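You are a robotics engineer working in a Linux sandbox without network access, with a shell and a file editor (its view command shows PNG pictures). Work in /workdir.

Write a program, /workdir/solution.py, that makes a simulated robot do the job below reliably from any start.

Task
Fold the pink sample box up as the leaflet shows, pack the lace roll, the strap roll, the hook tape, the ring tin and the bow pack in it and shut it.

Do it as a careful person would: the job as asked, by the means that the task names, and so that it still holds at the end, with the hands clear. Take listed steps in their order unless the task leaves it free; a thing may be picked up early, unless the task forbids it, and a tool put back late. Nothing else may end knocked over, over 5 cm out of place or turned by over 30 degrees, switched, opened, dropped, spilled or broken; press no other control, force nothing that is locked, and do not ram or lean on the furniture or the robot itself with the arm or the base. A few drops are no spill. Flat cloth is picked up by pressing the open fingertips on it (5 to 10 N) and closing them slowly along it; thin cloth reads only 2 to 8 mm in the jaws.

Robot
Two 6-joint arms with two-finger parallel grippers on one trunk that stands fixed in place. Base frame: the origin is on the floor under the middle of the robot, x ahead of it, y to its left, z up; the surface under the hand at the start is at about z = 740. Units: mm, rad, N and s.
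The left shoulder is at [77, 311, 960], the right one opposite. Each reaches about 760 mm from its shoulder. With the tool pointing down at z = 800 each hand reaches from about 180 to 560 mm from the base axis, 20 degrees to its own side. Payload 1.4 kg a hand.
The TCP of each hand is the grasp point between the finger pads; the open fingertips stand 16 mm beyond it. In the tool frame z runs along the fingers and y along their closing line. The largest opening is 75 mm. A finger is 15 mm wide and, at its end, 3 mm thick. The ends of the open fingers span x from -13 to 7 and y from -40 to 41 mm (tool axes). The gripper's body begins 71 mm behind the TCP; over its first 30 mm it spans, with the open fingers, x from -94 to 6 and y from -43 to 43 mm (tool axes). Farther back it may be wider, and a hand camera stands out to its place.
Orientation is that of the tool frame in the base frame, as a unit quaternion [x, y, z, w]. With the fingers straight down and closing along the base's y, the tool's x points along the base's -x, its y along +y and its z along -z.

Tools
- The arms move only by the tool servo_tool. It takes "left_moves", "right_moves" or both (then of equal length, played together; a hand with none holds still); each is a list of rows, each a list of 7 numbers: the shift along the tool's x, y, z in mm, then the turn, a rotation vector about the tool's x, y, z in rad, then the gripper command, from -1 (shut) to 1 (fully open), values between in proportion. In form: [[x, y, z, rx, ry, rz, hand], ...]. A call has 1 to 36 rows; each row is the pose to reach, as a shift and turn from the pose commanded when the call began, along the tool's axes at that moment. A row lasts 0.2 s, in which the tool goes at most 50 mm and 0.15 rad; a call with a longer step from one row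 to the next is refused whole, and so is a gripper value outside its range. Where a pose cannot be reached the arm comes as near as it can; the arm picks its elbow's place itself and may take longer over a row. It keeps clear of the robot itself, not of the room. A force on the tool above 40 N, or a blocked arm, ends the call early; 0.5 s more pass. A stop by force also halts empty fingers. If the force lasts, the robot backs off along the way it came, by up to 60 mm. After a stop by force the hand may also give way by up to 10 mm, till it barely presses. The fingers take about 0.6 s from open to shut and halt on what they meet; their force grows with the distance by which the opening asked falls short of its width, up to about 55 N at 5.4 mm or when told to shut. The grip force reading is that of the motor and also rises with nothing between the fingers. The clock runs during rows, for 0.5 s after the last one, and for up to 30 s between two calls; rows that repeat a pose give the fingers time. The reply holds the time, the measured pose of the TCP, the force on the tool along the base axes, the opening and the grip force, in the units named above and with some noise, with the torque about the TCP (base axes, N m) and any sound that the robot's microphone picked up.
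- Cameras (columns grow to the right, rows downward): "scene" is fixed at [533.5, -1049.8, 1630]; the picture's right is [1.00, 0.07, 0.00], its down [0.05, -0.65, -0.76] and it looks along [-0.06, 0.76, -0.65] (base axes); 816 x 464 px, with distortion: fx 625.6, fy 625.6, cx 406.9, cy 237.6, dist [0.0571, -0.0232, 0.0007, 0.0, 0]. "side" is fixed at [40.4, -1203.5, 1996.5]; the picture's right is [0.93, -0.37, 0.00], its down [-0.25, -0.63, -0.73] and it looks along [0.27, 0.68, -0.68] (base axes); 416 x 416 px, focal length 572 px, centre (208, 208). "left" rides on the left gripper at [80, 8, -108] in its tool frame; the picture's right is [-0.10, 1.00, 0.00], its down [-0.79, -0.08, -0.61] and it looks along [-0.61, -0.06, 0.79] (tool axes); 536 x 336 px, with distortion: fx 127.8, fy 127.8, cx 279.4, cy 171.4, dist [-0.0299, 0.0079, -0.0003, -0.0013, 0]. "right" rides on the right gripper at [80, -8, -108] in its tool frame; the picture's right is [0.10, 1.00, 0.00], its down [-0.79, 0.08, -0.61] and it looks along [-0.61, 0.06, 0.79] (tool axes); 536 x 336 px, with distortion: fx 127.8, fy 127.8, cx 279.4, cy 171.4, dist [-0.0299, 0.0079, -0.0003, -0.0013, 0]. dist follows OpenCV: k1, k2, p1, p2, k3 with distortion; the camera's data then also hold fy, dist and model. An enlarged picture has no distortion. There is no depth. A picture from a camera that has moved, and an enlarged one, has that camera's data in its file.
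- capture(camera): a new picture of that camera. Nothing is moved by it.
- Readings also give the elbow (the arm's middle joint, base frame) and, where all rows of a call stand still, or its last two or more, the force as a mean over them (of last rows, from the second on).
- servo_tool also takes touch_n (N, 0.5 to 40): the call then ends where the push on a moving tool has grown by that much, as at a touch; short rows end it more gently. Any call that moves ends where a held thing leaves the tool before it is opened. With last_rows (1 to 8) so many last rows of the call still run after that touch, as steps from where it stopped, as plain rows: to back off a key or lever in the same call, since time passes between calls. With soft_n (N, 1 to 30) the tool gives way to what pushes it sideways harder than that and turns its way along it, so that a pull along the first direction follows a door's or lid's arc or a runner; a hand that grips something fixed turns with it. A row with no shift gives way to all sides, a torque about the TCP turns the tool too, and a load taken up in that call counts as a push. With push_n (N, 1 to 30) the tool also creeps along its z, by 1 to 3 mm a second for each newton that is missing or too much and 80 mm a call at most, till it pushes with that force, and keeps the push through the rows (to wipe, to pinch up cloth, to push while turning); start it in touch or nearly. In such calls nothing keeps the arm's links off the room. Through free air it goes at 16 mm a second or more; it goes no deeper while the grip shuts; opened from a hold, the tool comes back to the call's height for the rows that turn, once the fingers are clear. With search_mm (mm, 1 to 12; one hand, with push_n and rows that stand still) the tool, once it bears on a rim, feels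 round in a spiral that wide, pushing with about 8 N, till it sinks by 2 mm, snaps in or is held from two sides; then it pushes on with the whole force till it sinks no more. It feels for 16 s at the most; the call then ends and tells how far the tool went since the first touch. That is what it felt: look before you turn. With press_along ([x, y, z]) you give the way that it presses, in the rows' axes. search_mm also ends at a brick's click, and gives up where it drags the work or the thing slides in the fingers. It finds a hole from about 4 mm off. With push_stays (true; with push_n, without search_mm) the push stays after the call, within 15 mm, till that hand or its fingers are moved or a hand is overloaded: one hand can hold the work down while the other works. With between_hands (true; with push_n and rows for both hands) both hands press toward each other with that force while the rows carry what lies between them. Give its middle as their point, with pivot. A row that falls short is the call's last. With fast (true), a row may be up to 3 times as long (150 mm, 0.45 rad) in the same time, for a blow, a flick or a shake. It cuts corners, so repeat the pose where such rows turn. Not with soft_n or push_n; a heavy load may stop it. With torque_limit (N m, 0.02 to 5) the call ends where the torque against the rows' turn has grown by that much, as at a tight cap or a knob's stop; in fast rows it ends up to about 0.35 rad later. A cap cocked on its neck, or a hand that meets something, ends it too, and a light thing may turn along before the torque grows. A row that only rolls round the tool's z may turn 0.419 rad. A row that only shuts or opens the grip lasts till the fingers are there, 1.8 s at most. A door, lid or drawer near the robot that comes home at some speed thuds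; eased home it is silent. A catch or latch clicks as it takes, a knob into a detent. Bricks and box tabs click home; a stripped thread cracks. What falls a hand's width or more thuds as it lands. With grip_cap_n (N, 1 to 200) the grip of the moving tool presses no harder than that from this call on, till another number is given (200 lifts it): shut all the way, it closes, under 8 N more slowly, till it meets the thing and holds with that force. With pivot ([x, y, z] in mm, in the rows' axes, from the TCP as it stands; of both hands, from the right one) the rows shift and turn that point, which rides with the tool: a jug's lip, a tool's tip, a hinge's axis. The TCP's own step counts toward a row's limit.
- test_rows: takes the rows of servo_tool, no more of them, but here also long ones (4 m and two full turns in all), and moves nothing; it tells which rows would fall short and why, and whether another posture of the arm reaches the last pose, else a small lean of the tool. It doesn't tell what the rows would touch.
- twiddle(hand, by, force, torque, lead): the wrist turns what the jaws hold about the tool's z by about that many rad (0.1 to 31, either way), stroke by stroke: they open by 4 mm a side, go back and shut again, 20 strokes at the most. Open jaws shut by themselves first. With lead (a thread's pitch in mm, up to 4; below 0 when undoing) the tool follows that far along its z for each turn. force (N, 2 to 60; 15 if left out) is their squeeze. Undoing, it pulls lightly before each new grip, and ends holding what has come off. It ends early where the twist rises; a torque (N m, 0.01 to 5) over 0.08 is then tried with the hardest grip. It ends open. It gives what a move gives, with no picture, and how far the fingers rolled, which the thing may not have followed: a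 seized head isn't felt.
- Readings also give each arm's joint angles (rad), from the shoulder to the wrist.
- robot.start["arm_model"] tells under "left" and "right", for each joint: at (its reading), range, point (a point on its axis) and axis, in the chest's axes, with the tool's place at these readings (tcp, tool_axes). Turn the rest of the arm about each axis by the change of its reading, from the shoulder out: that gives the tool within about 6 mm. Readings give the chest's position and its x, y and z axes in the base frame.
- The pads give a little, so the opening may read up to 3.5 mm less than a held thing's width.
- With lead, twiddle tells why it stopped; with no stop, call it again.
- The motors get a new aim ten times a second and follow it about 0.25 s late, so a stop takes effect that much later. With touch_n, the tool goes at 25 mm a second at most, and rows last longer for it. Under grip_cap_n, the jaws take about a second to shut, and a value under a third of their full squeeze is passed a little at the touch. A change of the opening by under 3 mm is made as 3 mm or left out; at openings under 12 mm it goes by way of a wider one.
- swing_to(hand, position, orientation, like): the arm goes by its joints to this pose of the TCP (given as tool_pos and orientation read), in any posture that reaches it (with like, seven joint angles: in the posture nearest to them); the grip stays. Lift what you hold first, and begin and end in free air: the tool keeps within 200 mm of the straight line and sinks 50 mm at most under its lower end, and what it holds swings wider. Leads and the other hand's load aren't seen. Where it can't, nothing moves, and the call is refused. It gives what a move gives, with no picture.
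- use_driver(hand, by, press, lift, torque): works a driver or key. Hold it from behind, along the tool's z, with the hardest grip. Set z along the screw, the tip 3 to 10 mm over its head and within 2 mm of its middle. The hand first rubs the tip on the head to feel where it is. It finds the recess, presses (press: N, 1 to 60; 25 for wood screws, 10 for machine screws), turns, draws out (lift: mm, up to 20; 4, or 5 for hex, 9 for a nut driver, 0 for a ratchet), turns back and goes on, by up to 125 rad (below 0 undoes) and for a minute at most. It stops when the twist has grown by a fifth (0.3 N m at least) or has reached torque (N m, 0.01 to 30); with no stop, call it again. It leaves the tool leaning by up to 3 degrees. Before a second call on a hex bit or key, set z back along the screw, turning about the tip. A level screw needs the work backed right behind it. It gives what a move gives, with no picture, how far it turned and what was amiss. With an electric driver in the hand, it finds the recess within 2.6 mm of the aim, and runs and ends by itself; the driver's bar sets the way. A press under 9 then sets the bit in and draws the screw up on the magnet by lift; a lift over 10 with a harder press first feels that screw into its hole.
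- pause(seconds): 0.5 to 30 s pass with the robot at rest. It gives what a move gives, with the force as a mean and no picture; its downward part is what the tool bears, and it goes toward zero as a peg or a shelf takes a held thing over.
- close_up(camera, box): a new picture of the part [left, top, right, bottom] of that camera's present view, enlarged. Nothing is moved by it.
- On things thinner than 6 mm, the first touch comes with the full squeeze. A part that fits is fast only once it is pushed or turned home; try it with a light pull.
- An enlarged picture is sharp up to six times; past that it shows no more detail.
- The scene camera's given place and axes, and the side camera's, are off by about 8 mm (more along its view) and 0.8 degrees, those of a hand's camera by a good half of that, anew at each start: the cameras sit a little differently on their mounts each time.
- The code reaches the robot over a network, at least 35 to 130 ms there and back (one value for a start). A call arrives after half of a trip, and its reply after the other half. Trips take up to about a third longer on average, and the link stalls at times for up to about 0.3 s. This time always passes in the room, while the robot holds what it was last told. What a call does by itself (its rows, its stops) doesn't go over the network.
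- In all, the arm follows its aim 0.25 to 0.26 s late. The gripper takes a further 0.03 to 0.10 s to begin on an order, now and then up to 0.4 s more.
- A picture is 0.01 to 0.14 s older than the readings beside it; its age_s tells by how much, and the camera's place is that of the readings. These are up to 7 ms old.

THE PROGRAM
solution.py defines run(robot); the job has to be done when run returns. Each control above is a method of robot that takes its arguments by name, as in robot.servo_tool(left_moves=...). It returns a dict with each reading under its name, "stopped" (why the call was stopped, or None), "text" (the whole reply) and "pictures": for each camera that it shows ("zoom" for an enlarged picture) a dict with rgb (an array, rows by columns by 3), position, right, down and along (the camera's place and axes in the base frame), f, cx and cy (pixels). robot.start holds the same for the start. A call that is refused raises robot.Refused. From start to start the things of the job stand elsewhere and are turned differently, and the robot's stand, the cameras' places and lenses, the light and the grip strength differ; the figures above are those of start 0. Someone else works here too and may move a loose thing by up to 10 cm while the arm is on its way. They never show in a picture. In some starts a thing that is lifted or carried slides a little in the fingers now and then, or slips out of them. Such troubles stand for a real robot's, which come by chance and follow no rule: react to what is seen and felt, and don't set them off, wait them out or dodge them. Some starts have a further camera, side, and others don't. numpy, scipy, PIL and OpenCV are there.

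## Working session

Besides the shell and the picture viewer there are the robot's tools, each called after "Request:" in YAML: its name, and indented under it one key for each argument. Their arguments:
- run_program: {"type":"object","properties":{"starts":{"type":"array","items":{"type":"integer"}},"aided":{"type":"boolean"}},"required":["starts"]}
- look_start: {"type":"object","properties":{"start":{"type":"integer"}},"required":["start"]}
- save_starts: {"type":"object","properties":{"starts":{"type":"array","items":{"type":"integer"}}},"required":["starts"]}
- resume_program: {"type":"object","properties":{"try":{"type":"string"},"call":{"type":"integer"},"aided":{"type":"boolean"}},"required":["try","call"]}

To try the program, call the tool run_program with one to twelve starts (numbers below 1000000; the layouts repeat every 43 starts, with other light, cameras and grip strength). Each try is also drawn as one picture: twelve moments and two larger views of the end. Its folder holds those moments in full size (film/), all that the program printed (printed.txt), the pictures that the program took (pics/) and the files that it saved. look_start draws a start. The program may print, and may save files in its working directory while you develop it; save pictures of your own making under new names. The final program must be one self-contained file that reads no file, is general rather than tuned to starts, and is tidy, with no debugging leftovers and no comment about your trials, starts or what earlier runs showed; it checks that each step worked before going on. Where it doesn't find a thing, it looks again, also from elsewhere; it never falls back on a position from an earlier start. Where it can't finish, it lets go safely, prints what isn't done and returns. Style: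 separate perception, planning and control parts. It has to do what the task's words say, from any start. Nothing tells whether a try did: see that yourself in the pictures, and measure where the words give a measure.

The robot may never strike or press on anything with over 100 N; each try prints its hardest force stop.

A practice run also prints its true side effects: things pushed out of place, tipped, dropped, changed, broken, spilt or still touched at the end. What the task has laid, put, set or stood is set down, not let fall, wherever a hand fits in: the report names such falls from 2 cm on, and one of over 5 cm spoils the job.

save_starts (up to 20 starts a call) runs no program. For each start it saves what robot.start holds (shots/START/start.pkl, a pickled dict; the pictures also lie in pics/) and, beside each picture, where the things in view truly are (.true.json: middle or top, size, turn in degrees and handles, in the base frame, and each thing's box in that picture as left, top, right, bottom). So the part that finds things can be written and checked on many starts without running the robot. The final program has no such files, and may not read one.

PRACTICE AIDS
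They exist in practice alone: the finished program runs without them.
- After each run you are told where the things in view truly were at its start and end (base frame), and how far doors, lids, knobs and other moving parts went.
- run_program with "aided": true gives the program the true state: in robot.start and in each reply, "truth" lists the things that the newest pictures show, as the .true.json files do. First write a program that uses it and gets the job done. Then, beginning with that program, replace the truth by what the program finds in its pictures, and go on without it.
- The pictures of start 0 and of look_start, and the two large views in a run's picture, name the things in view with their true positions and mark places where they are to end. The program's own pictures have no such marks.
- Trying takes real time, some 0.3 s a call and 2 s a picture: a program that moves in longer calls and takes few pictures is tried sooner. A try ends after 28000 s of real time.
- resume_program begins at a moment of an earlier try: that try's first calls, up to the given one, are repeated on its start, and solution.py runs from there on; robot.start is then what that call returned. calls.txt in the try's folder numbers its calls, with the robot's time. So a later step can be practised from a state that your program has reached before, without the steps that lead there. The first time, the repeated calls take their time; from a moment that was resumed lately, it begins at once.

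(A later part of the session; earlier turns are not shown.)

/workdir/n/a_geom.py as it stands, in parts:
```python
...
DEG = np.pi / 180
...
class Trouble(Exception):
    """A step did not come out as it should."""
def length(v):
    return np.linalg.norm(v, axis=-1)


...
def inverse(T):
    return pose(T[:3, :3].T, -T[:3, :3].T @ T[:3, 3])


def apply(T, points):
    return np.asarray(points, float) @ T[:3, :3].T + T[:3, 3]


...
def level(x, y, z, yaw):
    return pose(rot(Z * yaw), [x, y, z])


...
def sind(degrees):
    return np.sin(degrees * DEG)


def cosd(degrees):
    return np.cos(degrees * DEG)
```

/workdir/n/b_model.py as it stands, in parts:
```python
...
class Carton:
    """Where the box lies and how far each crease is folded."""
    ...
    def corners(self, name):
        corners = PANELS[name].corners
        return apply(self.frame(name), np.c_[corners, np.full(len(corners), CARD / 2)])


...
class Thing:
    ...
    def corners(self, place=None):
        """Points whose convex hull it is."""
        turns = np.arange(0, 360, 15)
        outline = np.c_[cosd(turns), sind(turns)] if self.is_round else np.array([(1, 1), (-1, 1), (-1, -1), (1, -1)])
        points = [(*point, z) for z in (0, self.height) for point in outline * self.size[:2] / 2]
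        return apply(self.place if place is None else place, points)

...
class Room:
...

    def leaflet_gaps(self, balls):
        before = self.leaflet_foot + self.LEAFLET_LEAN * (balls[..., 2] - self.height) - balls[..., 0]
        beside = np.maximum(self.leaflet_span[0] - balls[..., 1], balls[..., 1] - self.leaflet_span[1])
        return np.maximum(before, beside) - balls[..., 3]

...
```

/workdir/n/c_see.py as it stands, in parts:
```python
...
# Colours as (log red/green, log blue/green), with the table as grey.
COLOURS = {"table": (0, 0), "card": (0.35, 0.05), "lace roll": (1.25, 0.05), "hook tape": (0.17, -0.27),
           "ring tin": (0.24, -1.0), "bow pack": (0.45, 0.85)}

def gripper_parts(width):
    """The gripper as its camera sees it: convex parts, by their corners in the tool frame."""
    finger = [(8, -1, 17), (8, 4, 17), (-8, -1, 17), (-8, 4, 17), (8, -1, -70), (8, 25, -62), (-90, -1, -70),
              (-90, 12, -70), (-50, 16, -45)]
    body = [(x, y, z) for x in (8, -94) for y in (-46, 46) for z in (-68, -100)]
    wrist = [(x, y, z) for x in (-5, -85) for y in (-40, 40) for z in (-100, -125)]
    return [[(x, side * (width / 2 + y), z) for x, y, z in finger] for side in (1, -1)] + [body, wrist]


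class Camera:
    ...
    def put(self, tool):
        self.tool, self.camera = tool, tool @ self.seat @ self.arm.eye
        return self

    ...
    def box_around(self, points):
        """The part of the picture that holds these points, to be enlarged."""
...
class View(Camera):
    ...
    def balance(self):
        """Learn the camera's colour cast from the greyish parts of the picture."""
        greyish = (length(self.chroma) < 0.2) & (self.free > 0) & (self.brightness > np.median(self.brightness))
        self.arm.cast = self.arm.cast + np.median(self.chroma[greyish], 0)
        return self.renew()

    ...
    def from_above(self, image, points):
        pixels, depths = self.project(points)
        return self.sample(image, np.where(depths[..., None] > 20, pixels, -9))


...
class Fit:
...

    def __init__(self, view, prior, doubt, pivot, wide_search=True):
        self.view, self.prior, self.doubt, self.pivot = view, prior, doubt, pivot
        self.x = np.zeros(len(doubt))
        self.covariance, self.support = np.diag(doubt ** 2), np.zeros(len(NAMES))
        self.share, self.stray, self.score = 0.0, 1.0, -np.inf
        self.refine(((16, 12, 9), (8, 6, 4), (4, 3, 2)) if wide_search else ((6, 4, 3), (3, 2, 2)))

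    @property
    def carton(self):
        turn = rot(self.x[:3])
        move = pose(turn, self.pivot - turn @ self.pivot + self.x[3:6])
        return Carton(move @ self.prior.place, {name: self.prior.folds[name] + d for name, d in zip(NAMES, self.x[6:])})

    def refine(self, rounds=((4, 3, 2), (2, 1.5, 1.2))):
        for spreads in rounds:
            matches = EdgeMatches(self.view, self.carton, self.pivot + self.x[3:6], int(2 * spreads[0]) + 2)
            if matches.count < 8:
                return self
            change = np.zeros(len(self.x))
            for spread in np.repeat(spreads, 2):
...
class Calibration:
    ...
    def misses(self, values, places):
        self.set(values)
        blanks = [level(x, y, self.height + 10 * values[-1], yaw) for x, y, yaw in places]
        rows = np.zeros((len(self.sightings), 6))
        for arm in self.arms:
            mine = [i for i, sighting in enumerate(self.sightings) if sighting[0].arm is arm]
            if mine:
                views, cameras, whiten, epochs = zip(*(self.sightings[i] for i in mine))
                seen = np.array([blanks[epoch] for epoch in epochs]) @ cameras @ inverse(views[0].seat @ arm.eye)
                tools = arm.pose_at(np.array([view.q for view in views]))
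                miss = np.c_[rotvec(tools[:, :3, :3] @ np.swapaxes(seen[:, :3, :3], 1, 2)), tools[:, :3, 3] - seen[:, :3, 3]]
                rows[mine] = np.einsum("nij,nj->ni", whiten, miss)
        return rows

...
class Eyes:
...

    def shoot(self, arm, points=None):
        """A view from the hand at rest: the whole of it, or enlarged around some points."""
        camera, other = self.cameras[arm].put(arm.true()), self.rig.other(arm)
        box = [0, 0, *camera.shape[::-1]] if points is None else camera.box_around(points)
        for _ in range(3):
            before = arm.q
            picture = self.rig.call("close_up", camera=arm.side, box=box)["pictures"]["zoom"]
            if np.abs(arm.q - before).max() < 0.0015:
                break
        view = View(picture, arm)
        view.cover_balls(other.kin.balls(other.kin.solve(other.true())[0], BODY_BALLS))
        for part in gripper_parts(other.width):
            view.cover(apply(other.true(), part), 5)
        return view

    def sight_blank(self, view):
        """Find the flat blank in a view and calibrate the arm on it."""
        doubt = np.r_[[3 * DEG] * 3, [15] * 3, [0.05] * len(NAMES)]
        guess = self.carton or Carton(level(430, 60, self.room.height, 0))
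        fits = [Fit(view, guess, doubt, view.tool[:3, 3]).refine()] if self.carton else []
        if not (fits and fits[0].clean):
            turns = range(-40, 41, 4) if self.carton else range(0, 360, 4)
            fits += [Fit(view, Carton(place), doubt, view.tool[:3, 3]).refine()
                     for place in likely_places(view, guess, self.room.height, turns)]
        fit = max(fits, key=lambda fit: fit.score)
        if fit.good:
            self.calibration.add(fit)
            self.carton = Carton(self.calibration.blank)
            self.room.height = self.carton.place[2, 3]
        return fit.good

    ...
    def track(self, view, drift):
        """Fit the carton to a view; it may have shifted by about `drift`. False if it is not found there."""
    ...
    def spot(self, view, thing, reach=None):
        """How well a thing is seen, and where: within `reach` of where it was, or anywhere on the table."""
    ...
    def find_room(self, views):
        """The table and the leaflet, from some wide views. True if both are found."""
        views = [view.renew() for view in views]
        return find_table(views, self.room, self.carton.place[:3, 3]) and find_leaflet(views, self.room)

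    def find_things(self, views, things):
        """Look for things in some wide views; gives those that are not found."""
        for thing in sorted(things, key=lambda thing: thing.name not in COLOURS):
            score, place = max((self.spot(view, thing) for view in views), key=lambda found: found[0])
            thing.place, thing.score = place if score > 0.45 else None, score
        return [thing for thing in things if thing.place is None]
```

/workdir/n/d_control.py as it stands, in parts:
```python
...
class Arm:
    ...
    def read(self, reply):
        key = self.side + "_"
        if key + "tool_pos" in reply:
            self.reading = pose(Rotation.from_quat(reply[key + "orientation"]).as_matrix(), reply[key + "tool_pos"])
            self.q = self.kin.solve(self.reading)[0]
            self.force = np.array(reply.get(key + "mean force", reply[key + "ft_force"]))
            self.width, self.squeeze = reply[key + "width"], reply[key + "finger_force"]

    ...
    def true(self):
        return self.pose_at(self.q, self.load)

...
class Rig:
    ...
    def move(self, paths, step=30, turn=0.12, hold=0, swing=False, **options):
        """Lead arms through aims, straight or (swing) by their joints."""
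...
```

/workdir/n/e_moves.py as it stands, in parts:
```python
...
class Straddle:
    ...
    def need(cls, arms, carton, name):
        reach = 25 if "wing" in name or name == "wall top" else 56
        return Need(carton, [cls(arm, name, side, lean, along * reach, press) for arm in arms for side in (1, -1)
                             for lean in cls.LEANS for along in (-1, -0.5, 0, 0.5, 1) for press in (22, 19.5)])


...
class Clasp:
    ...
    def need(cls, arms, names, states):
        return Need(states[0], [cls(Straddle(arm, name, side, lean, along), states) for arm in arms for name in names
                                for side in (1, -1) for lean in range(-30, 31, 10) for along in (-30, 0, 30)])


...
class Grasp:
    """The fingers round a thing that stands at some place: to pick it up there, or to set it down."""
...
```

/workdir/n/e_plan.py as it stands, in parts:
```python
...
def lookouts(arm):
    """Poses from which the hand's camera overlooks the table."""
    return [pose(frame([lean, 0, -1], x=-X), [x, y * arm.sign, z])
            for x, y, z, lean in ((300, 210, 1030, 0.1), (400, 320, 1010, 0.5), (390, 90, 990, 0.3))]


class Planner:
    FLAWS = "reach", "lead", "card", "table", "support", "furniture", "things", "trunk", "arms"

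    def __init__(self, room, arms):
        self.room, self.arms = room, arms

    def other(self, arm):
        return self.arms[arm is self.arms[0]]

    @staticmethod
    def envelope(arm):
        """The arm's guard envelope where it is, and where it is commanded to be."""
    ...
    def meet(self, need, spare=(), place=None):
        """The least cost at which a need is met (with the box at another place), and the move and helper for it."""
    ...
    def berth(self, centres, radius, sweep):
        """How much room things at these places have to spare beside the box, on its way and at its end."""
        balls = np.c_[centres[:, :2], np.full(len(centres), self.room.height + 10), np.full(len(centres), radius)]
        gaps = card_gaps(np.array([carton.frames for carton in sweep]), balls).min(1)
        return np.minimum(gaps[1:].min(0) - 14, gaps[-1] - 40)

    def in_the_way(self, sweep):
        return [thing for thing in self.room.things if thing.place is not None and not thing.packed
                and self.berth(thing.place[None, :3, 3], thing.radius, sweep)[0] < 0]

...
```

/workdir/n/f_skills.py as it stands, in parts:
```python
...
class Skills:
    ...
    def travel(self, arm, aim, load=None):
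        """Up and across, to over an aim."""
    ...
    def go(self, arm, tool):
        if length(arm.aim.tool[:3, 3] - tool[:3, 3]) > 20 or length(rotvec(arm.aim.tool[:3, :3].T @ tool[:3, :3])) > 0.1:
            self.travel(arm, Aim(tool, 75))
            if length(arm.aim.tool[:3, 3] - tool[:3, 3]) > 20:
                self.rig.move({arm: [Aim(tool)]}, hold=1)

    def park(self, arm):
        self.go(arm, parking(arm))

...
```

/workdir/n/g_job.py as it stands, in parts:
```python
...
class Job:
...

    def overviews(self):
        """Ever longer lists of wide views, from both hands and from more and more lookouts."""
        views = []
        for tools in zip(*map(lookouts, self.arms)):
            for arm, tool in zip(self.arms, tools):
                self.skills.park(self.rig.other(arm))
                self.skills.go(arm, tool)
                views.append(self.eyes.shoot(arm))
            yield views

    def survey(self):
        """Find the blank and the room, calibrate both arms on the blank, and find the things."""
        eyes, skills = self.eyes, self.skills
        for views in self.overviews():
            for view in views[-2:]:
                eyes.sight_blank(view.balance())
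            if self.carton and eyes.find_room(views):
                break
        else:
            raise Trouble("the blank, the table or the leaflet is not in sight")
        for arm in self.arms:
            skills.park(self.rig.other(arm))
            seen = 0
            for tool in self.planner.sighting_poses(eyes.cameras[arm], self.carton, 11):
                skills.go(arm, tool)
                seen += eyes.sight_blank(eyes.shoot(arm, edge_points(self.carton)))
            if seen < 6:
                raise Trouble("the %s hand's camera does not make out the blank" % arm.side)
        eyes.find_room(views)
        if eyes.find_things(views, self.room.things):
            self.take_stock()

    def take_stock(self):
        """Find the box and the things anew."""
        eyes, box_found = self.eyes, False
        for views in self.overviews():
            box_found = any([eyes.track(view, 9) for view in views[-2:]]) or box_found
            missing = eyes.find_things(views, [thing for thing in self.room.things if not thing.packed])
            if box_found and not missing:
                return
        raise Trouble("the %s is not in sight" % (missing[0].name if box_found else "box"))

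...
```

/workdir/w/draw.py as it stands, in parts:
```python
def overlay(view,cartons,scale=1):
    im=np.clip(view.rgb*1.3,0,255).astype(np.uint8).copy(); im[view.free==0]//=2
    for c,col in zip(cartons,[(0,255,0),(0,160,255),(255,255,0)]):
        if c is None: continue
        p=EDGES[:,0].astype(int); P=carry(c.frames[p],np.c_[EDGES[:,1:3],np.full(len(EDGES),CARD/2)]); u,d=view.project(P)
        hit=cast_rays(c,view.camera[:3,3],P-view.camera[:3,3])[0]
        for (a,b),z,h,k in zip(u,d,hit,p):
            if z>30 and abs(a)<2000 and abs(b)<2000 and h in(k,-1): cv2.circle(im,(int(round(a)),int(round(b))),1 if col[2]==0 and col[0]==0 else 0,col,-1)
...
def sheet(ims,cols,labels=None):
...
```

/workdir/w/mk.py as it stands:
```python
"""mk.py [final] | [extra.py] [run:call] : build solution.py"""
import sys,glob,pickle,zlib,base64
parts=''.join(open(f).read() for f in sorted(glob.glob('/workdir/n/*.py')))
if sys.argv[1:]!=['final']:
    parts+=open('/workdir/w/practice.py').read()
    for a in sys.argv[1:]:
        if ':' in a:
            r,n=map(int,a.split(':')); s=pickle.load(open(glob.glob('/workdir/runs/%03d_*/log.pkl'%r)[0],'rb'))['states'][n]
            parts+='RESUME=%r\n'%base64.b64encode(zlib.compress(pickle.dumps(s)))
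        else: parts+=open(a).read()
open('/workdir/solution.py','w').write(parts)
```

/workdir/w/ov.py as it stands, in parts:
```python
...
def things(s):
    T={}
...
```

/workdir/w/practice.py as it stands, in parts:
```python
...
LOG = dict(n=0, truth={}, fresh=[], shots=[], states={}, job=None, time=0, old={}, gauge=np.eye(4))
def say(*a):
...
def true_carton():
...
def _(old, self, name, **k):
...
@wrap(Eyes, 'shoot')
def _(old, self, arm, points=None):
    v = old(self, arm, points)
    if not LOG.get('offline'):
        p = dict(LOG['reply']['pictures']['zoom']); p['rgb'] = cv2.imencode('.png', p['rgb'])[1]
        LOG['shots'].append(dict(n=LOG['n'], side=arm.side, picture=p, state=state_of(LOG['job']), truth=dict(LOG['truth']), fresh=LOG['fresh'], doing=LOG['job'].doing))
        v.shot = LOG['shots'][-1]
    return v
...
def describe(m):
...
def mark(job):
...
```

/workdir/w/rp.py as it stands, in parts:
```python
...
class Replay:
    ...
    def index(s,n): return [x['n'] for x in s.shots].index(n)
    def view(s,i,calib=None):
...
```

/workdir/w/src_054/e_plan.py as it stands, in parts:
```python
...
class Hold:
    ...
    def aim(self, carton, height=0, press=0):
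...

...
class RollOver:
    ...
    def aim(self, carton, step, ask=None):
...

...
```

View /workdir/w/m.png

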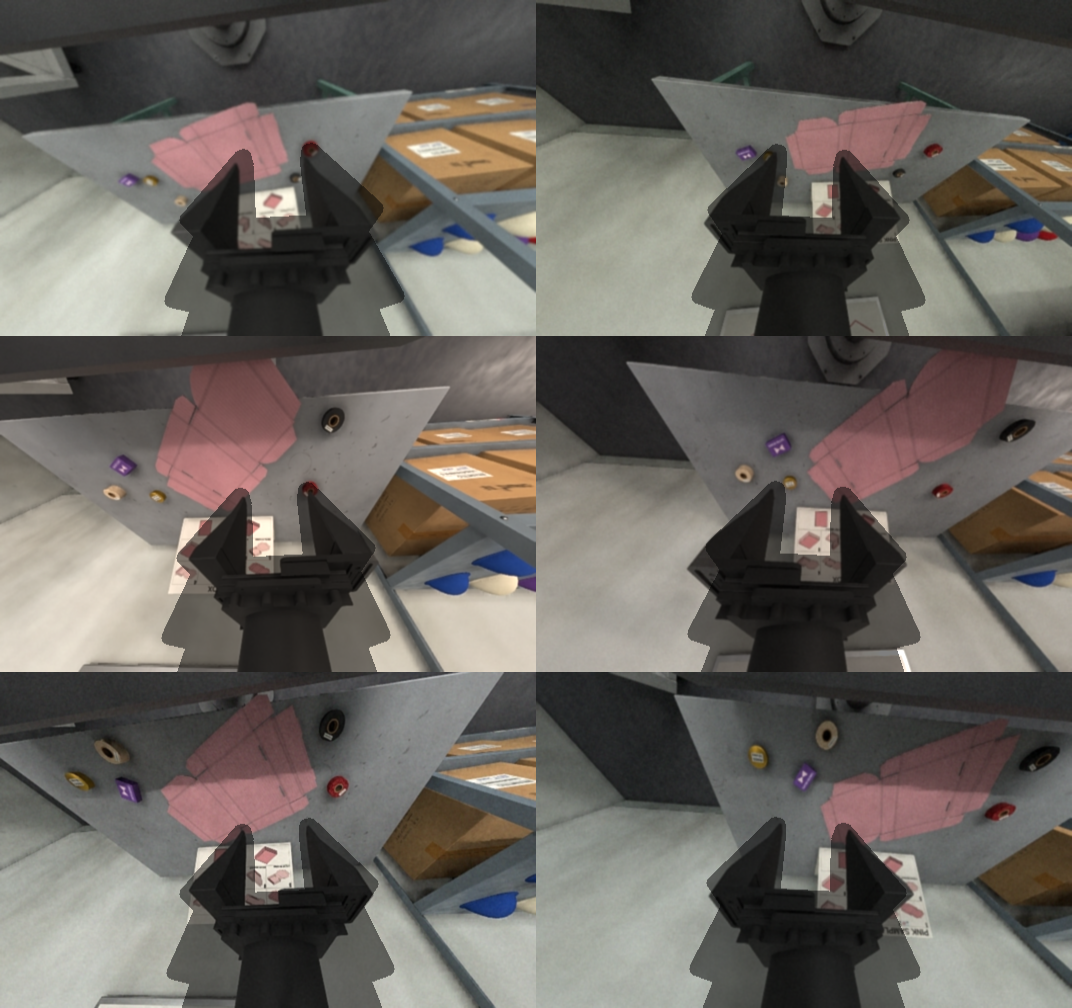

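```bash
cd /workdir; cat > w/t5.py <<'E'
exec(open('/workdir/w/rp.py').read())
ims=[]
for st in (0,2):
    R=Replay(55,st)
    for i in (-4,-3,-2,-1): ims.append(overlay(R.view(i),[])[:230])
sheet(ims,2)
# colours
for st in (0,2,11):
    R=Replay(55,st); last=R.shots[-1]['state']; out={}
    v=R.view(-1); G=Carton(*last['carton']).place@inverse(true_carton().place)
    for i in range(len(R.shots)):
        v=R.view(i,last)
        for t in R.job.room.things:
            T=LOG['truth'][t.name]; P=G@level(*T['centre'][:2],740,T['yaw']*DEG)
            a=np.arange(0,360,10); pts=np.array([np.c_[cosd(a)*r*t.size[0]/2,sind(a)*r*t.size[1]/2,a*0+t.height] for r in (0.65,0.8)])
            pts=apply(P,pts); d=length(pts[0,0]-v.camera[:3,3]); c=v.from_above(np.dstack([v.chroma,v.brightness]),pts).reshape(-1,3)
            if np.isfinite(c).all() and d/v.f<2.6: out.setdefault(t.name,[]).append(np.median(c,0))
    np.set_printoptions(precision=2)
    print(st,{k:(len(x),np.percentile(x,[10,50,90],0).T.round(2).tolist()) for k,x in out.items()})
E
OMP_NUM_THREADS=1 python3 w/t5.py
```

```text
0 {'lace roll': (1, [[0.87, 0.87, 0.87], [0.02, 0.02, 0.02], [3.96, 3.96, 3.96]]), 'strap roll': (2, [[0.02, 0.02, 0.03], [-0.0, 0.0, 0.01], [3.7, 3.73, 3.75]]), 'hook tape': (1, [[0.14, 0.14, 0.14], [-0.15, -0.15, -0.15], [4.87, 4.87, 4.87]]), 'ring tin': (2, [[0.18, 0.19, 0.2], [-0.56, -0.51, -0.46], [4.11, 4.26, 4.4]])}
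2 {'lace roll': (3, [[0.94, 1.07, 1.07], [0.02, 0.06, 0.06], [3.95, 3.96, 3.96]]), 'strap roll': (1, [[0.04, 0.04, 0.04], [-0.01, -0.01, -0.01], [3.53, 3.53, 3.53]]), 'ring tin': (5, [[0.18, 0.22, 0.22], [-0.66, -0.58, -0.48], [4.27, 4.36, 4.46]]), 'hook tape': (1, [[0.14, 0.14, 0.14], [-0.17, -0.17, -0.17], [4.77, 4.77, 4.77]]), 'bow pack': (1, [[0.37, 0.37, 0.37], [0.66, 0.66, 0.66], [4.19, 4.19, 4.19]])}
11 {'hook tape': (3, [[0.14, 0.14, 0.15], [-0.17, -0.17, -0.15], [4.23, 4.33, 4.45]]), 'strap roll': (1, [[0.03, 0.03, 0.03], [-0.02, -0.02, -0.02], [2.96, 2.96, 2.96]]), 'bow pack': (4, [[0.28, 0.3, 0.33], [0.48, 0.53, 0.54], [4.41, 4.42, 4.44]])}
```

View /workdir/w/m.png

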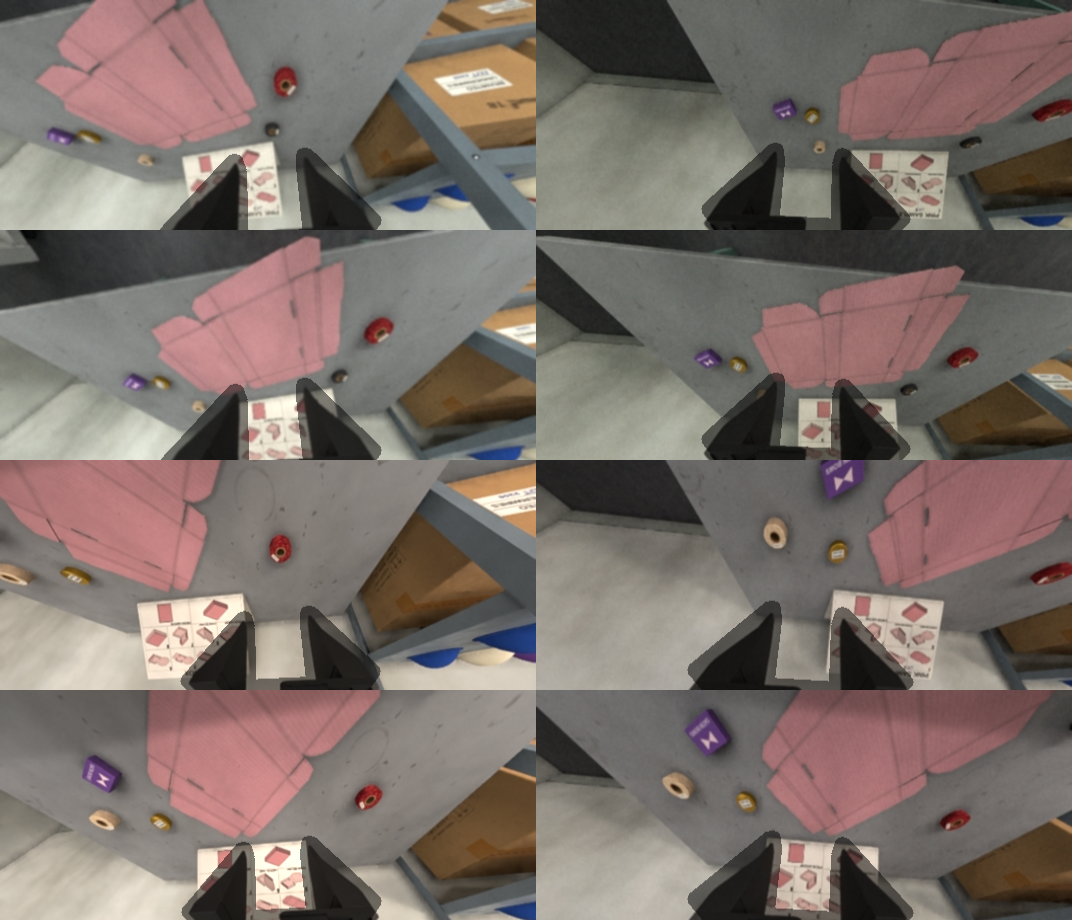

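```bash
cd /workdir; cat > w/ed.py <<'E'
def sub(path, old, new, count=1):
    path='/workdir/'+path; s=open(path).read(); assert old in s, (path, old); open(path,'w').write(s.replace(old,new,count))
def cut(path, a, b, new):
    path='/workdir/'+path; s=open(path).read(); i=s.index(a); j=s.index(b,i) if b else len(s); open(path,'w').write(s[:i]+new+s[j:])
E
python3 - <<'P'
exec(open('/workdir/w/ed.py').read())
cut('n/c_see.py','COLOURS = {','\n\n\ndef gripper_parts','''COLOURS = {"table": (0, 0), "card": (0.35, 0.05), "lace roll": (1.0, 0.04), "bow pack": (0.34, 0.6),
           "ring tin": (0.21, -0.62), "hook tape": (0.14, -0.17)}''')
cut('n/c_see.py','    def shoot(self, arm, points=None):','        for _ in range(3):','''    def shoot(self, arm, points=None, box=None):
        """A view from the hand at rest: the whole of it, or enlarged around some points or to a part."""
        camera, other = self.cameras[arm].put(arm.true()), self.rig.other(arm)
        box = box or ([0, 0, *camera.shape[::-1]] if points is None else camera.box_around(points))
''')
sub('n/c_see.py','''    def sight_blank(self, view):''','''    def scan(self, arm):
        """The whole view, and both halves of its clear part enlarged."""
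        rows, columns = self.cameras[arm].shape
        return [self.shoot(arm)] + [self.shoot(arm, box=[int(left * columns), 0, int((left + 0.56) * columns), int(0.56 * rows)])
                                    for left in (0, 0.44)]

    def sight_blank(self, view):''')
cut('n/e_plan.py','            for x, y, z, lean in ((300, 210','\n\n\nclass Planner','''            for x, y, z, lean in ((300, 230, 1030, 0.1), (390, 270, 1020, 0.6), (390, 150, 990, 0.3), (370, 420, 1000, 0.4))]''')
cut('n/g_job.py','    def overviews(self):','        for arm in self.arms:\n            skills.park(self.rig.other(arm))','''    def overviews(self):
        """Ever longer lists of scans, by both hands and from more and more lookouts."""
        scans = []
        for arm in self.arms:
            self.skills.park(arm)
        for tools in zip(*map(lookouts, self.arms)):
            for arm, tool in zip(self.arms, tools):
                self.skills.go(arm, tool)
                scans.append(self.eyes.scan(arm))
            yield scans

    def survey(self):
        """Find the blank and the room, calibrate both arms on the blank, and find the things."""
        eyes, skills = self.eyes, self.skills
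        for scans in self.overviews():
            for scan in scans[-2:]:
                eyes.sight_blank(scan[0].balance())
            views = [view for scan in scans for view in scan[1:]]
            if len(scans) > 2 and self.carton and eyes.find_room(views):
                break
        else:
            raise Trouble("the blank, the table or the leaflet is not in sight")
''')
cut('n/g_job.py','        for views in self.overviews():\n            box_found','            if box_found','''        for scans in self.overviews():
            box_found = any([eyes.track(scan[0], 9) for scan in scans[-2:]]) or box_found
            missing = eyes.find_things([view for scan in scans for view in scan[1:]], self.room.loose_things)
''')
sub('n/b_model.py','''    def leaflet_gaps(self, balls):''','''    @property
    def loose_things(self):
        return [thing for thing in self.things if not thing.packed]

    def leaflet_gaps(self, balls):''')
sub('n/e_plan.py','''        return [thing for thing in self.room.things if thing.place is not None and not thing.packed
                and self.berth(''','''        return [thing for thing in self.room.loose_things if self.berth(''')
sub('w/practice.py','''def _(old, self, arm, points=None):
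    v = old(self, arm, points)''','''def _(old, self, arm, points=None, box=None):
    v = old(self, arm, points, box)''')
P
cat > w/y1.py <<'E'
def main(job):
    job.take_stock = lambda: None
    job.survey(); mark(job)
    for name in [t.name for t in job.room.things]:
        t = [t for t in job.room.things if t.name == name][0]; T = LOG['truth'][name]
        t.place = LOG['gauge'] @ level(*T['centre'][:2], 740, T['yaw'] * DEG)
    for t in job.room.things:
        cost, pick = job.planner.meet(Grasp.need(job.arms, job.carton, t, t.place, (24,)), [t])[:2]
        say(t.name, cost, describe(pick))
        if cost < 5:
            job.skills.park(job.rig.other(pick.arm)); job.skills.travel(pick.arm, pick.aim(ask=pick.width)); job.rig.move({pick.arm: [pick.aim(60)]}, hold=1)
            job.eyes.spot(job.eyes.shoot(pick.arm, t.corners()), t, 12)
E
python3 w/mk.py w/y1.py
```

```text
(no output)
```

Request:
run_program:
  starts: [1,3,5,8,14,19]
  aided: true

```text
start 1: the program ran to its end; ended at 150 s after 90 calls; force stops 0; side effects: none; picture: runs/056_start1/film.png
truly, at the start (base frame, mm): pink sample box middle [431.0, 102.0, 741.0], turned 150.0 degrees; lace roll middle [308.0, 447.0, 752.0], turned 171.0 degrees; pink sample box inside top [430.0, 100.0, 743.0], turned 150.0 degrees; strap roll middle [460.0, 472.0, 749.0], turned 177.0 degrees; hook tape middle [541.0, -120.0, 754.0], turned -79.0 degrees; ring tin middle [566.0, -203.0, 750.0], turned -43.0 degrees; bow pack middle [356.0, -266.0, 751.0], turned -119.0 degrees; pink sample box right front ear middle [377.0, 256.0, 741.0], turned to -0.0 degrees (shut 90.0, open 0.0); pink sample box right side middle [323.0, 164.0, 741.0], turned to 0.0 degrees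 (shut 90.0, open 0.0); pink sample box right back ear middle [271.0, 74.0, 741.0], turned to 0.0 degrees (shut 90.0, open 0.0); pink sample box front wall middle [483.0, 192.0, 741.0], turned to -0.0 degrees (shut 90.0, open 0.0); pink sample box wall top middle [496.0, 214.0, 741.0], turned to -0.0 degrees (shut 90.0, open 0.0); pink sample box inner wall middle [509.0, 236.0, 741.0], turned to 0.0 degrees (shut 90.0, open 0.0); pink sample box lid flap middle [281.0, -156.0, 741.0], turned to 0.0 degrees (shut 90.0, open 0.0); pink sample box back wall middle [378.0, 12.0, 741.0], turned to -0.0 degrees (shut 90.0, open 0.0); pink sample box right lid wing middle [228.0, -19.0, 741.0], turned to 0.0 degrees (shut 90.0, open 0.0)
truly, at the end (base frame, mm): pink sample box middle [431.0, 102.0, 741.0], turned 150.0 degrees; lace roll middle [308.0, 447.0, 752.0], turned 171.0 degrees; pink sample box inside top [430.0, 100.0, 743.0], turned 150.0 degrees; strap roll middle [460.0, 472.0, 749.0], turned 177.0 degrees; hook tape middle [541.0, -120.0, 754.0], turned -79.0 degrees; ring tin middle [566.0, -203.0, 750.0], turned -43.0 degrees; bow pack middle [356.0, -266.0, 751.0], turned -119.0 degrees; pink sample box lid flap middle [281.0, -156.0, 741.0], turned to 0.0 degrees (shut 90.0, open 0.0); pink sample box left lid wing middle [426.0, -134.0, 741.0], turned to 0.0 degrees (shut 90.0, open 0.0); pink sample box lid middle [329.0, -74.0, 741.0], turned to 0.0 degrees (shut 90.0, open 0.0); pink sample box left back ear middle [486.0, -50.0, 741.0], turned to 0.0 degrees (shut 90.0, open 0.0); pink sample box right lid wing middle [228.0, -19.0, 741.0], turned to 0.0 degrees (shut 90.0, open 0.0); pink sample box back wall middle [378.0, 12.0, 741.0], turned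 to -0.0 degrees (shut 90.0, open 0.0); pink sample box right front ear middle [377.0, 256.0, 741.0], turned to -0.0 degrees (shut 90.0, open 0.0); pink sample box right side middle [323.0, 164.0, 741.0], turned to 0.0 degrees (shut 90.0, open 0.0); pink sample box right back ear middle [271.0, 74.0, 741.0], turned to 0.0 degrees (shut 90.0, open 0.0)
truly, parts that move: pink sample box right front ear turns from 90 (shut) to 0 (open) degrees: -0 at the start, -0 to -0 on the way, -0 at the end; pink sample box right side turns from 90 (shut) to 0 (open) degrees: 0 at the start, 0 to 0 on the way, 0 at the end; pink sample box right back ear turns from 90 (shut) to 0 (open) degrees: 0 at the start, 0 to 0 on the way, 0 at the end; pink sample box front wall turns from 90 (shut) to 0 (open) degrees: -0 at the start, -0 to -0 on the way, -0 at the end; pink sample box wall top turns from 90 (shut) to 0 (open) degrees: -0 at the start, -0 to -0 on the way, -0 at the end; pink sample box inner wall turns from 90 (shut) to 0 (open) degrees: 0 at the start, 0 to 0 on the way, 0 at the end; pink sample box lid flap turns from 90 (shut) to 0 (open) degrees: 0 at the start, 0 to 0 on the way, 0 at the end; pink sample box back wall turns from 90 (shut) to 0 (open) degrees: -0 at the start, -0 to -0 on the way, -0 at the end
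90/150s FINISHED

start 3: the program ran to its end; ended at 130 s after 74 calls; force stops 0; side effects: none; picture: runs/056_start3/film.png
truly, at the start (base frame, mm): pink sample box middle [459.0, 14.0, 741.0], turned -174.0 degrees; lace roll middle [405.0, 261.0, 752.0], turned 75.0 degrees; pink sample box inside top [459.0, 12.0, 743.0], turned -174.0 degrees; strap roll middle [299.0, 207.0, 749.0], turned -148.0 degrees; hook tape middle [243.0, -223.0, 754.0], turned 6.0 degrees; ring tin middle [316.0, -343.0, 750.0], turned 70.0 degrees; bow pack middle [476.0, -453.0, 751.0], turned -45.0 degrees; pink sample box right front ear middle [325.0, 108.0, 741.0], turned to -0.0 degrees (shut 90.0, open 0.0); pink sample box right lid wing middle [366.0, -203.0, 741.0], turned to 0.0 degrees (shut 90.0, open 0.0); pink sample box right back ear middle [346.0, -101.0, 741.0], turned to 0.0 degrees (shut 90.0, open 0.0); pink sample box right side middle [336.0, 2.0, 741.0], turned to 0.0 degrees (shut 90.0, open 0.0); pink sample box front wall middle [449.0, 118.0, 741.0], turned to -0.0 degrees (shut 90.0, open 0.0); pink sample box wall top middle [447.0, 143.0, 741.0], turned to -0.0 degrees (shut 90.0, open 0.0); pink sample box lid middle [479.0, -189.0, 741.0], turned to 0.0 degrees (shut 90.0, open 0.0); pink sample box inner wall middle [444.0, 169.0, 741.0], turned to 0.0 degrees (shut 90.0, open 0.0); pink sample box lid flap middle [488.0, -283.0, 741.0], turned to 0.0 degrees (shut 90.0, open 0.0)
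truly, at the end (base frame, mm): pink sample box middle [459.0, 14.0, 741.0], turned -174.0 degrees; lace roll middle [405.0, 261.0, 752.0], turned 75.0 degrees; pink sample box inside top [459.0, 12.0, 743.0], turned -174.0 degrees; strap roll middle [299.0, 207.0, 749.0], turned -148.0 degrees; hook tape middle [243.0, -223.0, 754.0], turned 6.0 degrees; ring tin middle [316.0, -343.0, 750.0], turned 70.0 degrees; bow pack middle [476.0, -453.0, 751.0], turned -45.0 degrees; pink sample box right front ear middle [325.0, 108.0, 741.0], turned to -0.0 degrees (shut 90.0, open 0.0); pink sample box inner wall middle [444.0, 169.0, 741.0], turned to 0.0 degrees (shut 90.0, open 0.0); pink sample box wall top middle [447.0, 143.0, 741.0], turned to -0.0 degrees (shut 90.0, open 0.0); pink sample box front wall middle [449.0, 118.0, 741.0], turned to -0.0 degrees (shut 90.0, open 0.0); pink sample box right side middle [336.0, 2.0, 741.0], turned to 0.0 degrees (shut 90.0, open 0.0); pink sample box left front ear middle [572.0, 132.0, 741.0], turned to -0.0 degrees (shut 90.0, open 0.0); pink sample box right back ear middle [346.0, -101.0, 741.0], turned to 0.0 degrees (shut 90.0, open 0.0); pink sample box right lid wing middle [366.0, -203.0, 741.0], turned to 0.0 degrees (shut 90.0, open 0.0); pink sample box left side middle [583.0, 26.0, 741.0], turned to 0.0 degrees (shut 90.0, open 0.0)
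truly, parts that move: pink sample box right front ear turns from 90 (shut) to 0 (open) degrees: -0 at the start, -0 to -0 on the way, -0 at the end; pink sample box right lid wing turns from 90 (shut) to 0 (open) degrees: 0 at the start, 0 to 0 on the way, 0 at the end; pink sample box right back ear turns from 90 (shut) to 0 (open) degrees: 0 at the start, 0 to 0 on the way, 0 at the end; pink sample box right side turns from 90 (shut) to 0 (open) degrees: 0 at the start, 0 to 0 on the way, 0 at the end; pink sample box front wall turns from 90 (shut) to 0 (open) degrees: -0 at the start, -0 to -0 on the way, -0 at the end; pink sample box wall top turns from 90 (shut) to 0 (open) degrees: -0 at the start, -0 to -0 on the way, -0 at the end; pink sample box lid turns from 90 (shut) to 0 (open) degrees: 0 at the start, 0 to 0 on the way, 0 at the end; pink sample box inner wall turns from 90 (shut) to 0 (open) degrees: 0 at the start, 0 to 0 on the way, 0 at the end
Traceback (most recent call last):
  File "solution.py", line 2510, in run
    main(job); say('FINISHED')
    ~~~~^^^^^
  File "solution.py", line 2528, in main
    job.eyes.spot(job.eyes.shoot(pick.arm, t.corners()), t, 12)
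    ~~~~~~~~~~~~~^^^^^^^^^^^^^^^^^^^^^^^^^^^^^^^^^^^^^^^^^^^^^^
  File "solution.py", line 2399, in <lambda>
    old = getattr(cls, name); setattr(cls, name, lambda *a, **k: f(old, *a, **k))
                                                                 ~^^^^^^^^^^^^^^
  File "solution.py", line 2451, in _
    s, p = old(self, view, thing, reach)
           ~~~^^^^^^^^^^^^^^^^^^^^^^^^^^
  File "solution.py", line 960, in spot
    score, place = find_thing(view.without([] if thing.name in COLOURS else others), thing, xs, ys, floor)
                   ~~~~~~~~~~^^^^^^^^^^^^^^^^^^^^^^^^^^^^^^^^^^^^^^^^^^^^^^^^^^^^^^^^^^^^^^^^^^^^^^^^^^^^^
  File "solution.py", line 738, in find_thing
    found.append((response.max(), yaw, *grid[inner, inner].reshape(-1, 3)[response.argmax(), :2]))
                  ~~~~~~~~~~~~^^
ValueError: zero-size array to reduction operation maximum which has no identity

start 5: the program ran to its end; ended at 140 s after 87 calls; force stops 0; side effects: none; picture: runs/056_start5/film.png
truly, at the start (base frame, mm): pink sample box middle [464.0, 96.0, 741.0], turned 163.0 degrees; lace roll middle [644.0, 369.0, 752.0], turned 51.0 degrees; pink sample box inside top [463.0, 94.0, 743.0], turned 163.0 degrees; strap roll middle [501.0, 389.0, 749.0], turned 53.0 degrees; hook tape middle [448.0, -458.0, 754.0], turned -179.0 degrees; ring tin middle [441.0, -293.0, 750.0], turned -109.0 degrees; bow pack middle [557.0, -252.0, 751.0], turned -63.0 degrees; pink sample box right lid wing middle [295.0, -69.0, 741.0], turned to 0.0 degrees (shut 90.0, open 0.0); pink sample box lid middle [406.0, -99.0, 741.0], turned to -0.0 degrees (shut 90.0, open 0.0); pink sample box lid flap middle [379.0, -189.0, 741.0], turned to 0.0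 degrees (shut 90.0, open 0.0); pink sample box right back ear middle [315.0, 32.0, 741.0], turned to 0.0 degrees (shut 90.0, open 0.0); pink sample box back wall middle [434.0, -4.0, 741.0], turned to -0.0 degrees (shut 90.0, open 0.0); pink sample box left lid wing middle [514.0, -134.0, 741.0], turned to 0.0 degrees (shut 90.0, open 0.0); pink sample box right side middle [345.0, 132.0, 741.0], turned to 0.0 degrees (shut 90.0, open 0.0); pink sample box left back ear middle [553.0, -39.0, 741.0], turned to 0.0 degrees (shut 90.0, open 0.0); pink sample box right front ear middle [375.0, 234.0, 741.0], turned to -0.0 degrees (shut 90.0, open 0.0)
truly, at the end (base frame, mm): pink sample box middle [464.0, 96.0, 741.0], turned 163.0 degrees; lace roll middle [644.0, 369.0, 752.0], turned 51.0 degrees; pink sample box inside top [463.0, 94.0, 743.0], turned 163.0 degrees; strap roll middle [501.0, 389.0, 749.0], turned 53.0 degrees; hook tape middle [448.0, -458.0, 754.0], turned -179.0 degrees; ring tin middle [441.0, -293.0, 750.0], turned -109.0 degrees; bow pack middle [557.0, -252.0, 751.0], turned -63.0 degrees; pink sample box left lid wing middle [514.0, -134.0, 741.0], turned to 0.0 degrees (shut 90.0, open 0.0); pink sample box lid flap middle [379.0, -189.0, 741.0], turned to 0.0 degrees (shut 90.0, open 0.0); pink sample box left back ear middle [553.0, -39.0, 741.0], turned to 0.0 degrees (shut 90.0, open 0.0); pink sample box lid middle [406.0, -99.0, 741.0], turned to -0.0 degrees (shut 90.0, open 0.0); pink sample box back wall middle [434.0, -4.0, 741.0], turned to -0.0 degrees (shut 90.0, open 0.0); pink sample box right front ear middle [375.0, 234.0, 741.0], turned to -0.0 degrees (shut 90.0, open 0.0); pink sample box left side middle [583.0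, 61.0, 741.0], turned to 0.0 degrees (shut 90.0, open 0.0); pink sample box right lid wing middle [295.0, -69.0, 741.0], turned to 0.0 degrees (shut 90.0, open 0.0); pink sample box right side middle [345.0, 132.0, 741.0], turned to 0.0 degrees (shut 90.0, open 0.0)
truly, parts that move: pink sample box right lid wing turns from 90 (shut) to 0 (open) degrees: 0 at the start, 0 to 0 on the way, 0 at the end; pink sample box lid turns from 90 (shut) to 0 (open) degrees: -0 at the start, -0 to -0 on the way, -0 at the end; pink sample box lid flap turns from 90 (shut) to 0 (open) degrees: 0 at the start, 0 to 0 on the way, 0 at the end; pink sample box right back ear turns from 90 (shut) to 0 (open) degrees: 0 at the start, 0 to 0 on the way, 0 at the end; pink sample box back wall turns from 90 (shut) to 0 (open) degrees: -0 at the start, -0 to -0 on the way, -0 at the end; pink sample box left lid wing turns from 90 (shut) to 0 (open) degrees: 0 at the start, 0 to 0 on the way, 0 at the end; pink sample box right side turns from 90 (shut) to 0 (open) degrees: 0 at the start, 0 to 0 on the way, 0 at the end; pink sample box left back ear turns from 90 (shut) to 0 (open) degrees: 0 at the start, 0 to 0 on the way, 0 at the end
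87/140s FINISHED

start 8: the program ran to its end; ended at 150 s after 88 calls; force stops 0; side effects: none; picture: runs/056_start8/film.png
truly, at the start (base frame, mm): pink sample box middle [437.0, 170.0, 741.0], turned 17.0 degrees; lace roll middle [688.0, 434.0, 752.0], turned 0.0 degrees; pink sample box inside top [436.0, 172.0, 743.0], turned 17.0 degrees; strap roll middle [524.0, 506.0, 749.0], turned -83.0 degrees; hook tape middle [338.0, -212.0, 754.0], turned -118.0 degrees; ring tin middle [365.0, -137.0, 750.0], turned -81.0 degrees; bow pack middle [412.0, -317.0, 751.0], turned -5.0 degrees; pink sample box left back ear middle [288.0, 232.0, 741.0], turned to 0.0 degrees (shut 90.0, open 0.0); pink sample box left side middle [318.0, 133.0, 741.0], turned to 0.0 degrees (shut 90.0, open 0.0); pink sample box back wall middle [406.0, 270.0, 741.0], turned to -0.0 degrees (shut 90.0, open 0.0); pink sample box left front ear middle [350.0, 31.0, 741.0], turned to -0.0 degrees (shut 90.0, open 0.0); pink sample box left lid wing middle [266.0, 333.0, 741.0], turned to 0.0 degrees (shut 90.0, open 0.0); pink sample box lid middle [376.0, 364.0, 741.0], turned to -0.0 degrees (shut 90.0, open 0.0); pink sample box front wall middle [468.0, 71.0, 741.0], turned to -0.0 degrees (shut 90.0, open 0.0); pink sample box right back ear middle [524.0, 306.0, 741.0], turned to 0.0 degrees (shut 90.0, open 0.0); pink sample box wall top middle [476.0, 46.0, 741.0], turned to -0.0 degrees (shut 90.0, open 0.0)
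truly, at the end (base frame, mm): pink sample box middle [437.0, 170.0, 741.0], turned 17.0 degrees; lace roll middle [688.0, 434.0, 752.0], turned 0.0 degrees; pink sample box inside top [436.0, 172.0, 743.0], turned 17.0 degrees; strap roll middle [524.0, 506.0, 749.0], turned -83.0 degrees; hook tape middle [338.0, -212.0, 754.0], turned -118.0 degrees; ring tin middle [365.0, -137.0, 750.0], turned -81.0 degrees; bow pack middle [412.0, -317.0, 751.0], turned -5.0 degrees; pink sample box left lid wing middle [266.0, 333.0, 741.0], turned to 0.0 degrees (shut 90.0, open 0.0); pink sample box lid flap middle [348.0, 454.0, 741.0], turned to 0.0 degrees (shut 90.0, open 0.0); pink sample box lid middle [376.0, 364.0, 741.0], turned to -0.0 degrees (shut 90.0, open 0.0); pink sample box left back ear middle [288.0, 232.0, 741.0], turned to 0.0 degrees (shut 90.0, open 0.0); pink sample box back wall middle [406.0, 270.0, 741.0], turned to -0.0 degrees (shut 90.0, open 0.0); pink sample box right lid wing middle [485.0, 401.0, 741.0], turned to 0.0 degrees (shut 90.0, open 0.0); pink sample box inner wall middle [483.0, 22.0, 741.0], turned to 0.0 degrees (shut 90.0, open 0.0); pink sample box left front ear middle [350.0, 31.0, 741.0], turned to -0.0 degrees (shut 90.0, open 0.0); pink sample box right back ear middle [524.0, 306.0, 741.0], turned to 0.0 degrees (shut 90.0, open 0.0)
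truly, parts that move: pink sample box left back ear turns from 90 (shut) to 0 (open) degrees: 0 at the start, 0 to 0 on the way, 0 at the end; pink sample box left side turns from 90 (shut) to 0 (open) degrees: 0 at the start, 0 to 0 on the way, 0 at the end; pink sample box back wall turns from 90 (shut) to 0 (open) degrees: -0 at the start, -0 to -0 on the way, -0 at the end; pink sample box left front ear turns from 90 (shut) to 0 (open) degrees: -0 at the start, -0 to -0 on the way, -0 at the end; pink sample box left lid wing turns from 90 (shut) to 0 (open) degrees: 0 at the start, 0 to 0 on the way, 0 at the end; pink sample box lid turns from 90 (shut) to 0 (open) degrees: -0 at the start, -0 to -0 on the way, -0 at the end; pink sample box front wall turns from 90 (shut) to 0 (open) degrees: -0 at the start, -0 to -0 on the way, -0 at the end; pink sample box right back ear turns from 90 (shut) to 0 (open) degrees: 0 at the start, 0 to 0 on the way, 0 at the end
88/150s FINISHED

start 14: the program ran to its end; ended at 0 s after 0 calls; force stops 0; side effects: none; picture: runs/056_start14/film.png
truly, at the start (base frame, mm): pink sample box middle [489.0, 62.0, 741.0], turned 21.0 degrees; lace roll middle [586.0, 453.0, 752.0], turned 6.0 degrees; pink sample box inside top [488.0, 63.0, 743.0], turned 21.0 degrees; strap roll middle [463.0, 572.0, 749.0], turned 61.0 degrees; hook tape middle [352.0, -157.0, 754.0], turned -81.0 degrees; ring tin middle [493.0, -230.0, 750.0], turned -30.0 degrees; bow pack middle [620.0, -156.0, 751.0], turned -136.0 degrees; pink sample box lid flap middle [382.0, 340.0, 741.0], turned to 0.0 degrees (shut 90.0, open 0.0); pink sample box lid middle [416.0, 252.0, 741.0], turned to -0.0 degrees (shut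 90.0, open 0.0); pink sample box left lid wing middle [308.0, 214.0, 741.0], turned to 0.0 degrees (shut 90.0, open 0.0); pink sample box right lid wing middle [522.0, 295.0, 741.0], turned to 0.0 degrees (shut 90.0, open 0.0); pink sample box left front ear middle [411.0, -82.0, 741.0], turned to -0.0 degrees (shut 90.0, open 0.0)
truly, at the end (base frame, mm): pink sample box middle [489.0, 62.0, 741.0], turned 21.0 degrees; lace roll middle [586.0, 453.0, 752.0], turned 6.0 degrees; pink sample box inside top [488.0, 63.0, 743.0], turned 21.0 degrees; strap roll middle [463.0, 572.0, 749.0], turned 61.0 degrees; hook tape middle [352.0, -157.0, 754.0], turned -81.0 degrees; ring tin middle [493.0, -230.0, 750.0], turned -30.0 degrees; bow pack middle [620.0, -156.0, 751.0], turned -136.0 degrees; pink sample box lid flap middle [382.0, 340.0, 741.0], turned to 0.0 degrees (shut 90.0, open 0.0); pink sample box lid middle [416.0, 252.0, 741.0], turned to -0.0 degrees (shut 90.0, open 0.0); pink sample box left lid wing middle [308.0, 214.0, 741.0], turned to 0.0 degrees (shut 90.0, open 0.0); pink sample box right lid wing middle [522.0, 295.0, 741.0], turned to 0.0 degrees (shut 90.0, open 0.0); pink sample box left front ear middle [411.0, -82.0, 741.0], turned to -0.0 degrees (shut 90.0, open 0.0)
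truly, parts that move: pink sample box lid flap turns from 90 (shut) to 0 (open) degrees: 0 at the start, 0 to 0 on the way, 0 at the end; pink sample box lid turns from 90 (shut) to 0 (open) degrees: -0 at the start, -0 to -0 on the way, -0 at the end; pink sample box left lid wing turns from 90 (shut) to 0 (open) degrees: 0 at the start, 0 to 0 on the way, 0 at the end; pink sample box right lid wing turns from 90 (shut) to 0 (open) degrees: 0 at the start, 0 to 0 on the way, 0 at the end; pink sample box left front ear turns from 90 (shut) to 0 (open) degrees: -0 at the start, -0 to -0 on the way, -0 at the end
0/0s FAILED finding the blank and the things Trouble('no clear way for the left arm')

start 19: the program ran to its end; ended at 145 s after 87 calls; force stops 0; side effects: none; picture: runs/056_start19/film.png
truly, at the start (base frame, mm): pink sample box middle [508.0, 129.0, 741.0], turned 149.0 degrees; lace roll middle [399.0, 373.0, 752.0], turned -15.0 degrees; pink sample box inside top [507.0, 128.0, 743.0], turned 149.0 degrees; strap roll middle [662.0, 398.0, 749.0], turned -39.0 degrees; hook tape middle [527.0, -234.0, 754.0], turned 137.0 degrees; ring tin middle [364.0, -251.0, 750.0], turned 129.0 degrees; bow pack middle [646.0, -250.0, 751.0], turned -60.0 degrees; pink sample box right side middle [402.0, 193.0, 741.0], turned to 0.0 degrees (shut 90.0, open 0.0); pink sample box right back ear middle [349.0, 104.0, 741.0], turned to 0.0 degrees (shut 90.0, open 0.0); pink sample box right front ear middle [457.0, 284.0, 741.0], turned to -0.0 degrees (shut 90.0, open 0.0); pink sample box right lid wing middle [305.0, 11.0, 741.0], turned to 0.0 degrees (shut 90.0, open 0.0); pink sample box back wall middle [455.0,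 39.0, 741.0], turned to -0.0 degrees (shut 90.0, open 0.0); pink sample box front wall middle [562.0, 219.0, 741.0], turned to -0.0 degrees (shut 90.0, open 0.0); pink sample box wall top middle [575.0, 241.0, 741.0], turned to -0.0 degrees (shut 90.0, open 0.0); pink sample box lid middle [404.0, -46.0, 741.0], turned to 0.0 degrees (shut 90.0, open 0.0); pink sample box inner wall middle [588.0, 263.0, 741.0], turned to 0.0 degrees (shut 90.0, open 0.0)
truly, at the end (base frame, mm): pink sample box middle [508.0, 129.0, 741.0], turned 149.0 degrees; lace roll middle [399.0, 373.0, 752.0], turned -15.0 degrees; pink sample box inside top [507.0, 128.0, 743.0], turned 149.0 degrees; strap roll middle [662.0, 398.0, 749.0], turned -39.0 degrees; hook tape middle [527.0, -234.0, 754.0], turned 137.0 degrees; ring tin middle [364.0, -251.0, 750.0], turned 129.0 degrees; bow pack middle [646.0, -250.0, 751.0], turned -60.0 degrees; pink sample box left lid wing middle [501.0, -107.0, 741.0], turned to 0.0 degrees (shut 90.0, open 0.0); pink sample box left back ear middle [562.0, -24.0, 741.0], turned to 0.0 degrees (shut 90.0, open 0.0); pink sample box lid flap middle [356.0, -127.0, 741.0], turned to 0.0 degrees (shut 90.0, open 0.0); pink sample box lid middle [404.0, -46.0, 741.0], turned to 0.0 degrees (shut 90.0, open 0.0); pink sample box right front ear middle [457.0, 284.0, 741.0], turned to -0.0 degrees (shut 90.0, open 0.0); pink sample box left side middle [615.0, 65.0, 741.0], turned to 0.0 degrees (shut 90.0, open 0.0); pink sample box right side middle [402.0, 193.0, 741.0], turned to 0.0 degrees (shut 90.0, open 0.0); pink sample box back wall middle [455.0, 39.0, 741.0], turned to -0.0 degrees (shut 90.0, open 0.0); box leaflet middle [801.0, 95.0, 873.0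], turned -95.0 degrees
truly, parts that move: pink sample box right side turns from 90 (shut) to 0 (open) degrees: 0 at the start, 0 to 0 on the way, 0 at the end; pink sample box right back ear turns from 90 (shut) to 0 (open) degrees: 0 at the start, 0 to 0 on the way, 0 at the end; pink sample box right front ear turns from 90 (shut) to 0 (open) degrees: -0 at the start, -0 to -0 on the way, -0 at the end; pink sample box right lid wing turns from 90 (shut) to 0 (open) degrees: 0 at the start, 0 to 0 on the way, 0 at the end; pink sample box back wall turns from 90 (shut) to 0 (open) degrees: -0 at the start, -0 to -0 on the way, -0 at the end; pink sample box front wall turns from 90 (shut) to 0 (open) degrees: -0 at the start, -0 to -0 on the way, -0 at the end; pink sample box wall top turns from 90 (shut) to 0 (open) degrees: -0 at the start, -0 to -0 on the way, -0 at the end; pink sample box lid turns from 90 (shut) to 0 (open) degrees: 0 at the start, 0 to 0 on the way, 0 at the end
87/145s FINISHED
```

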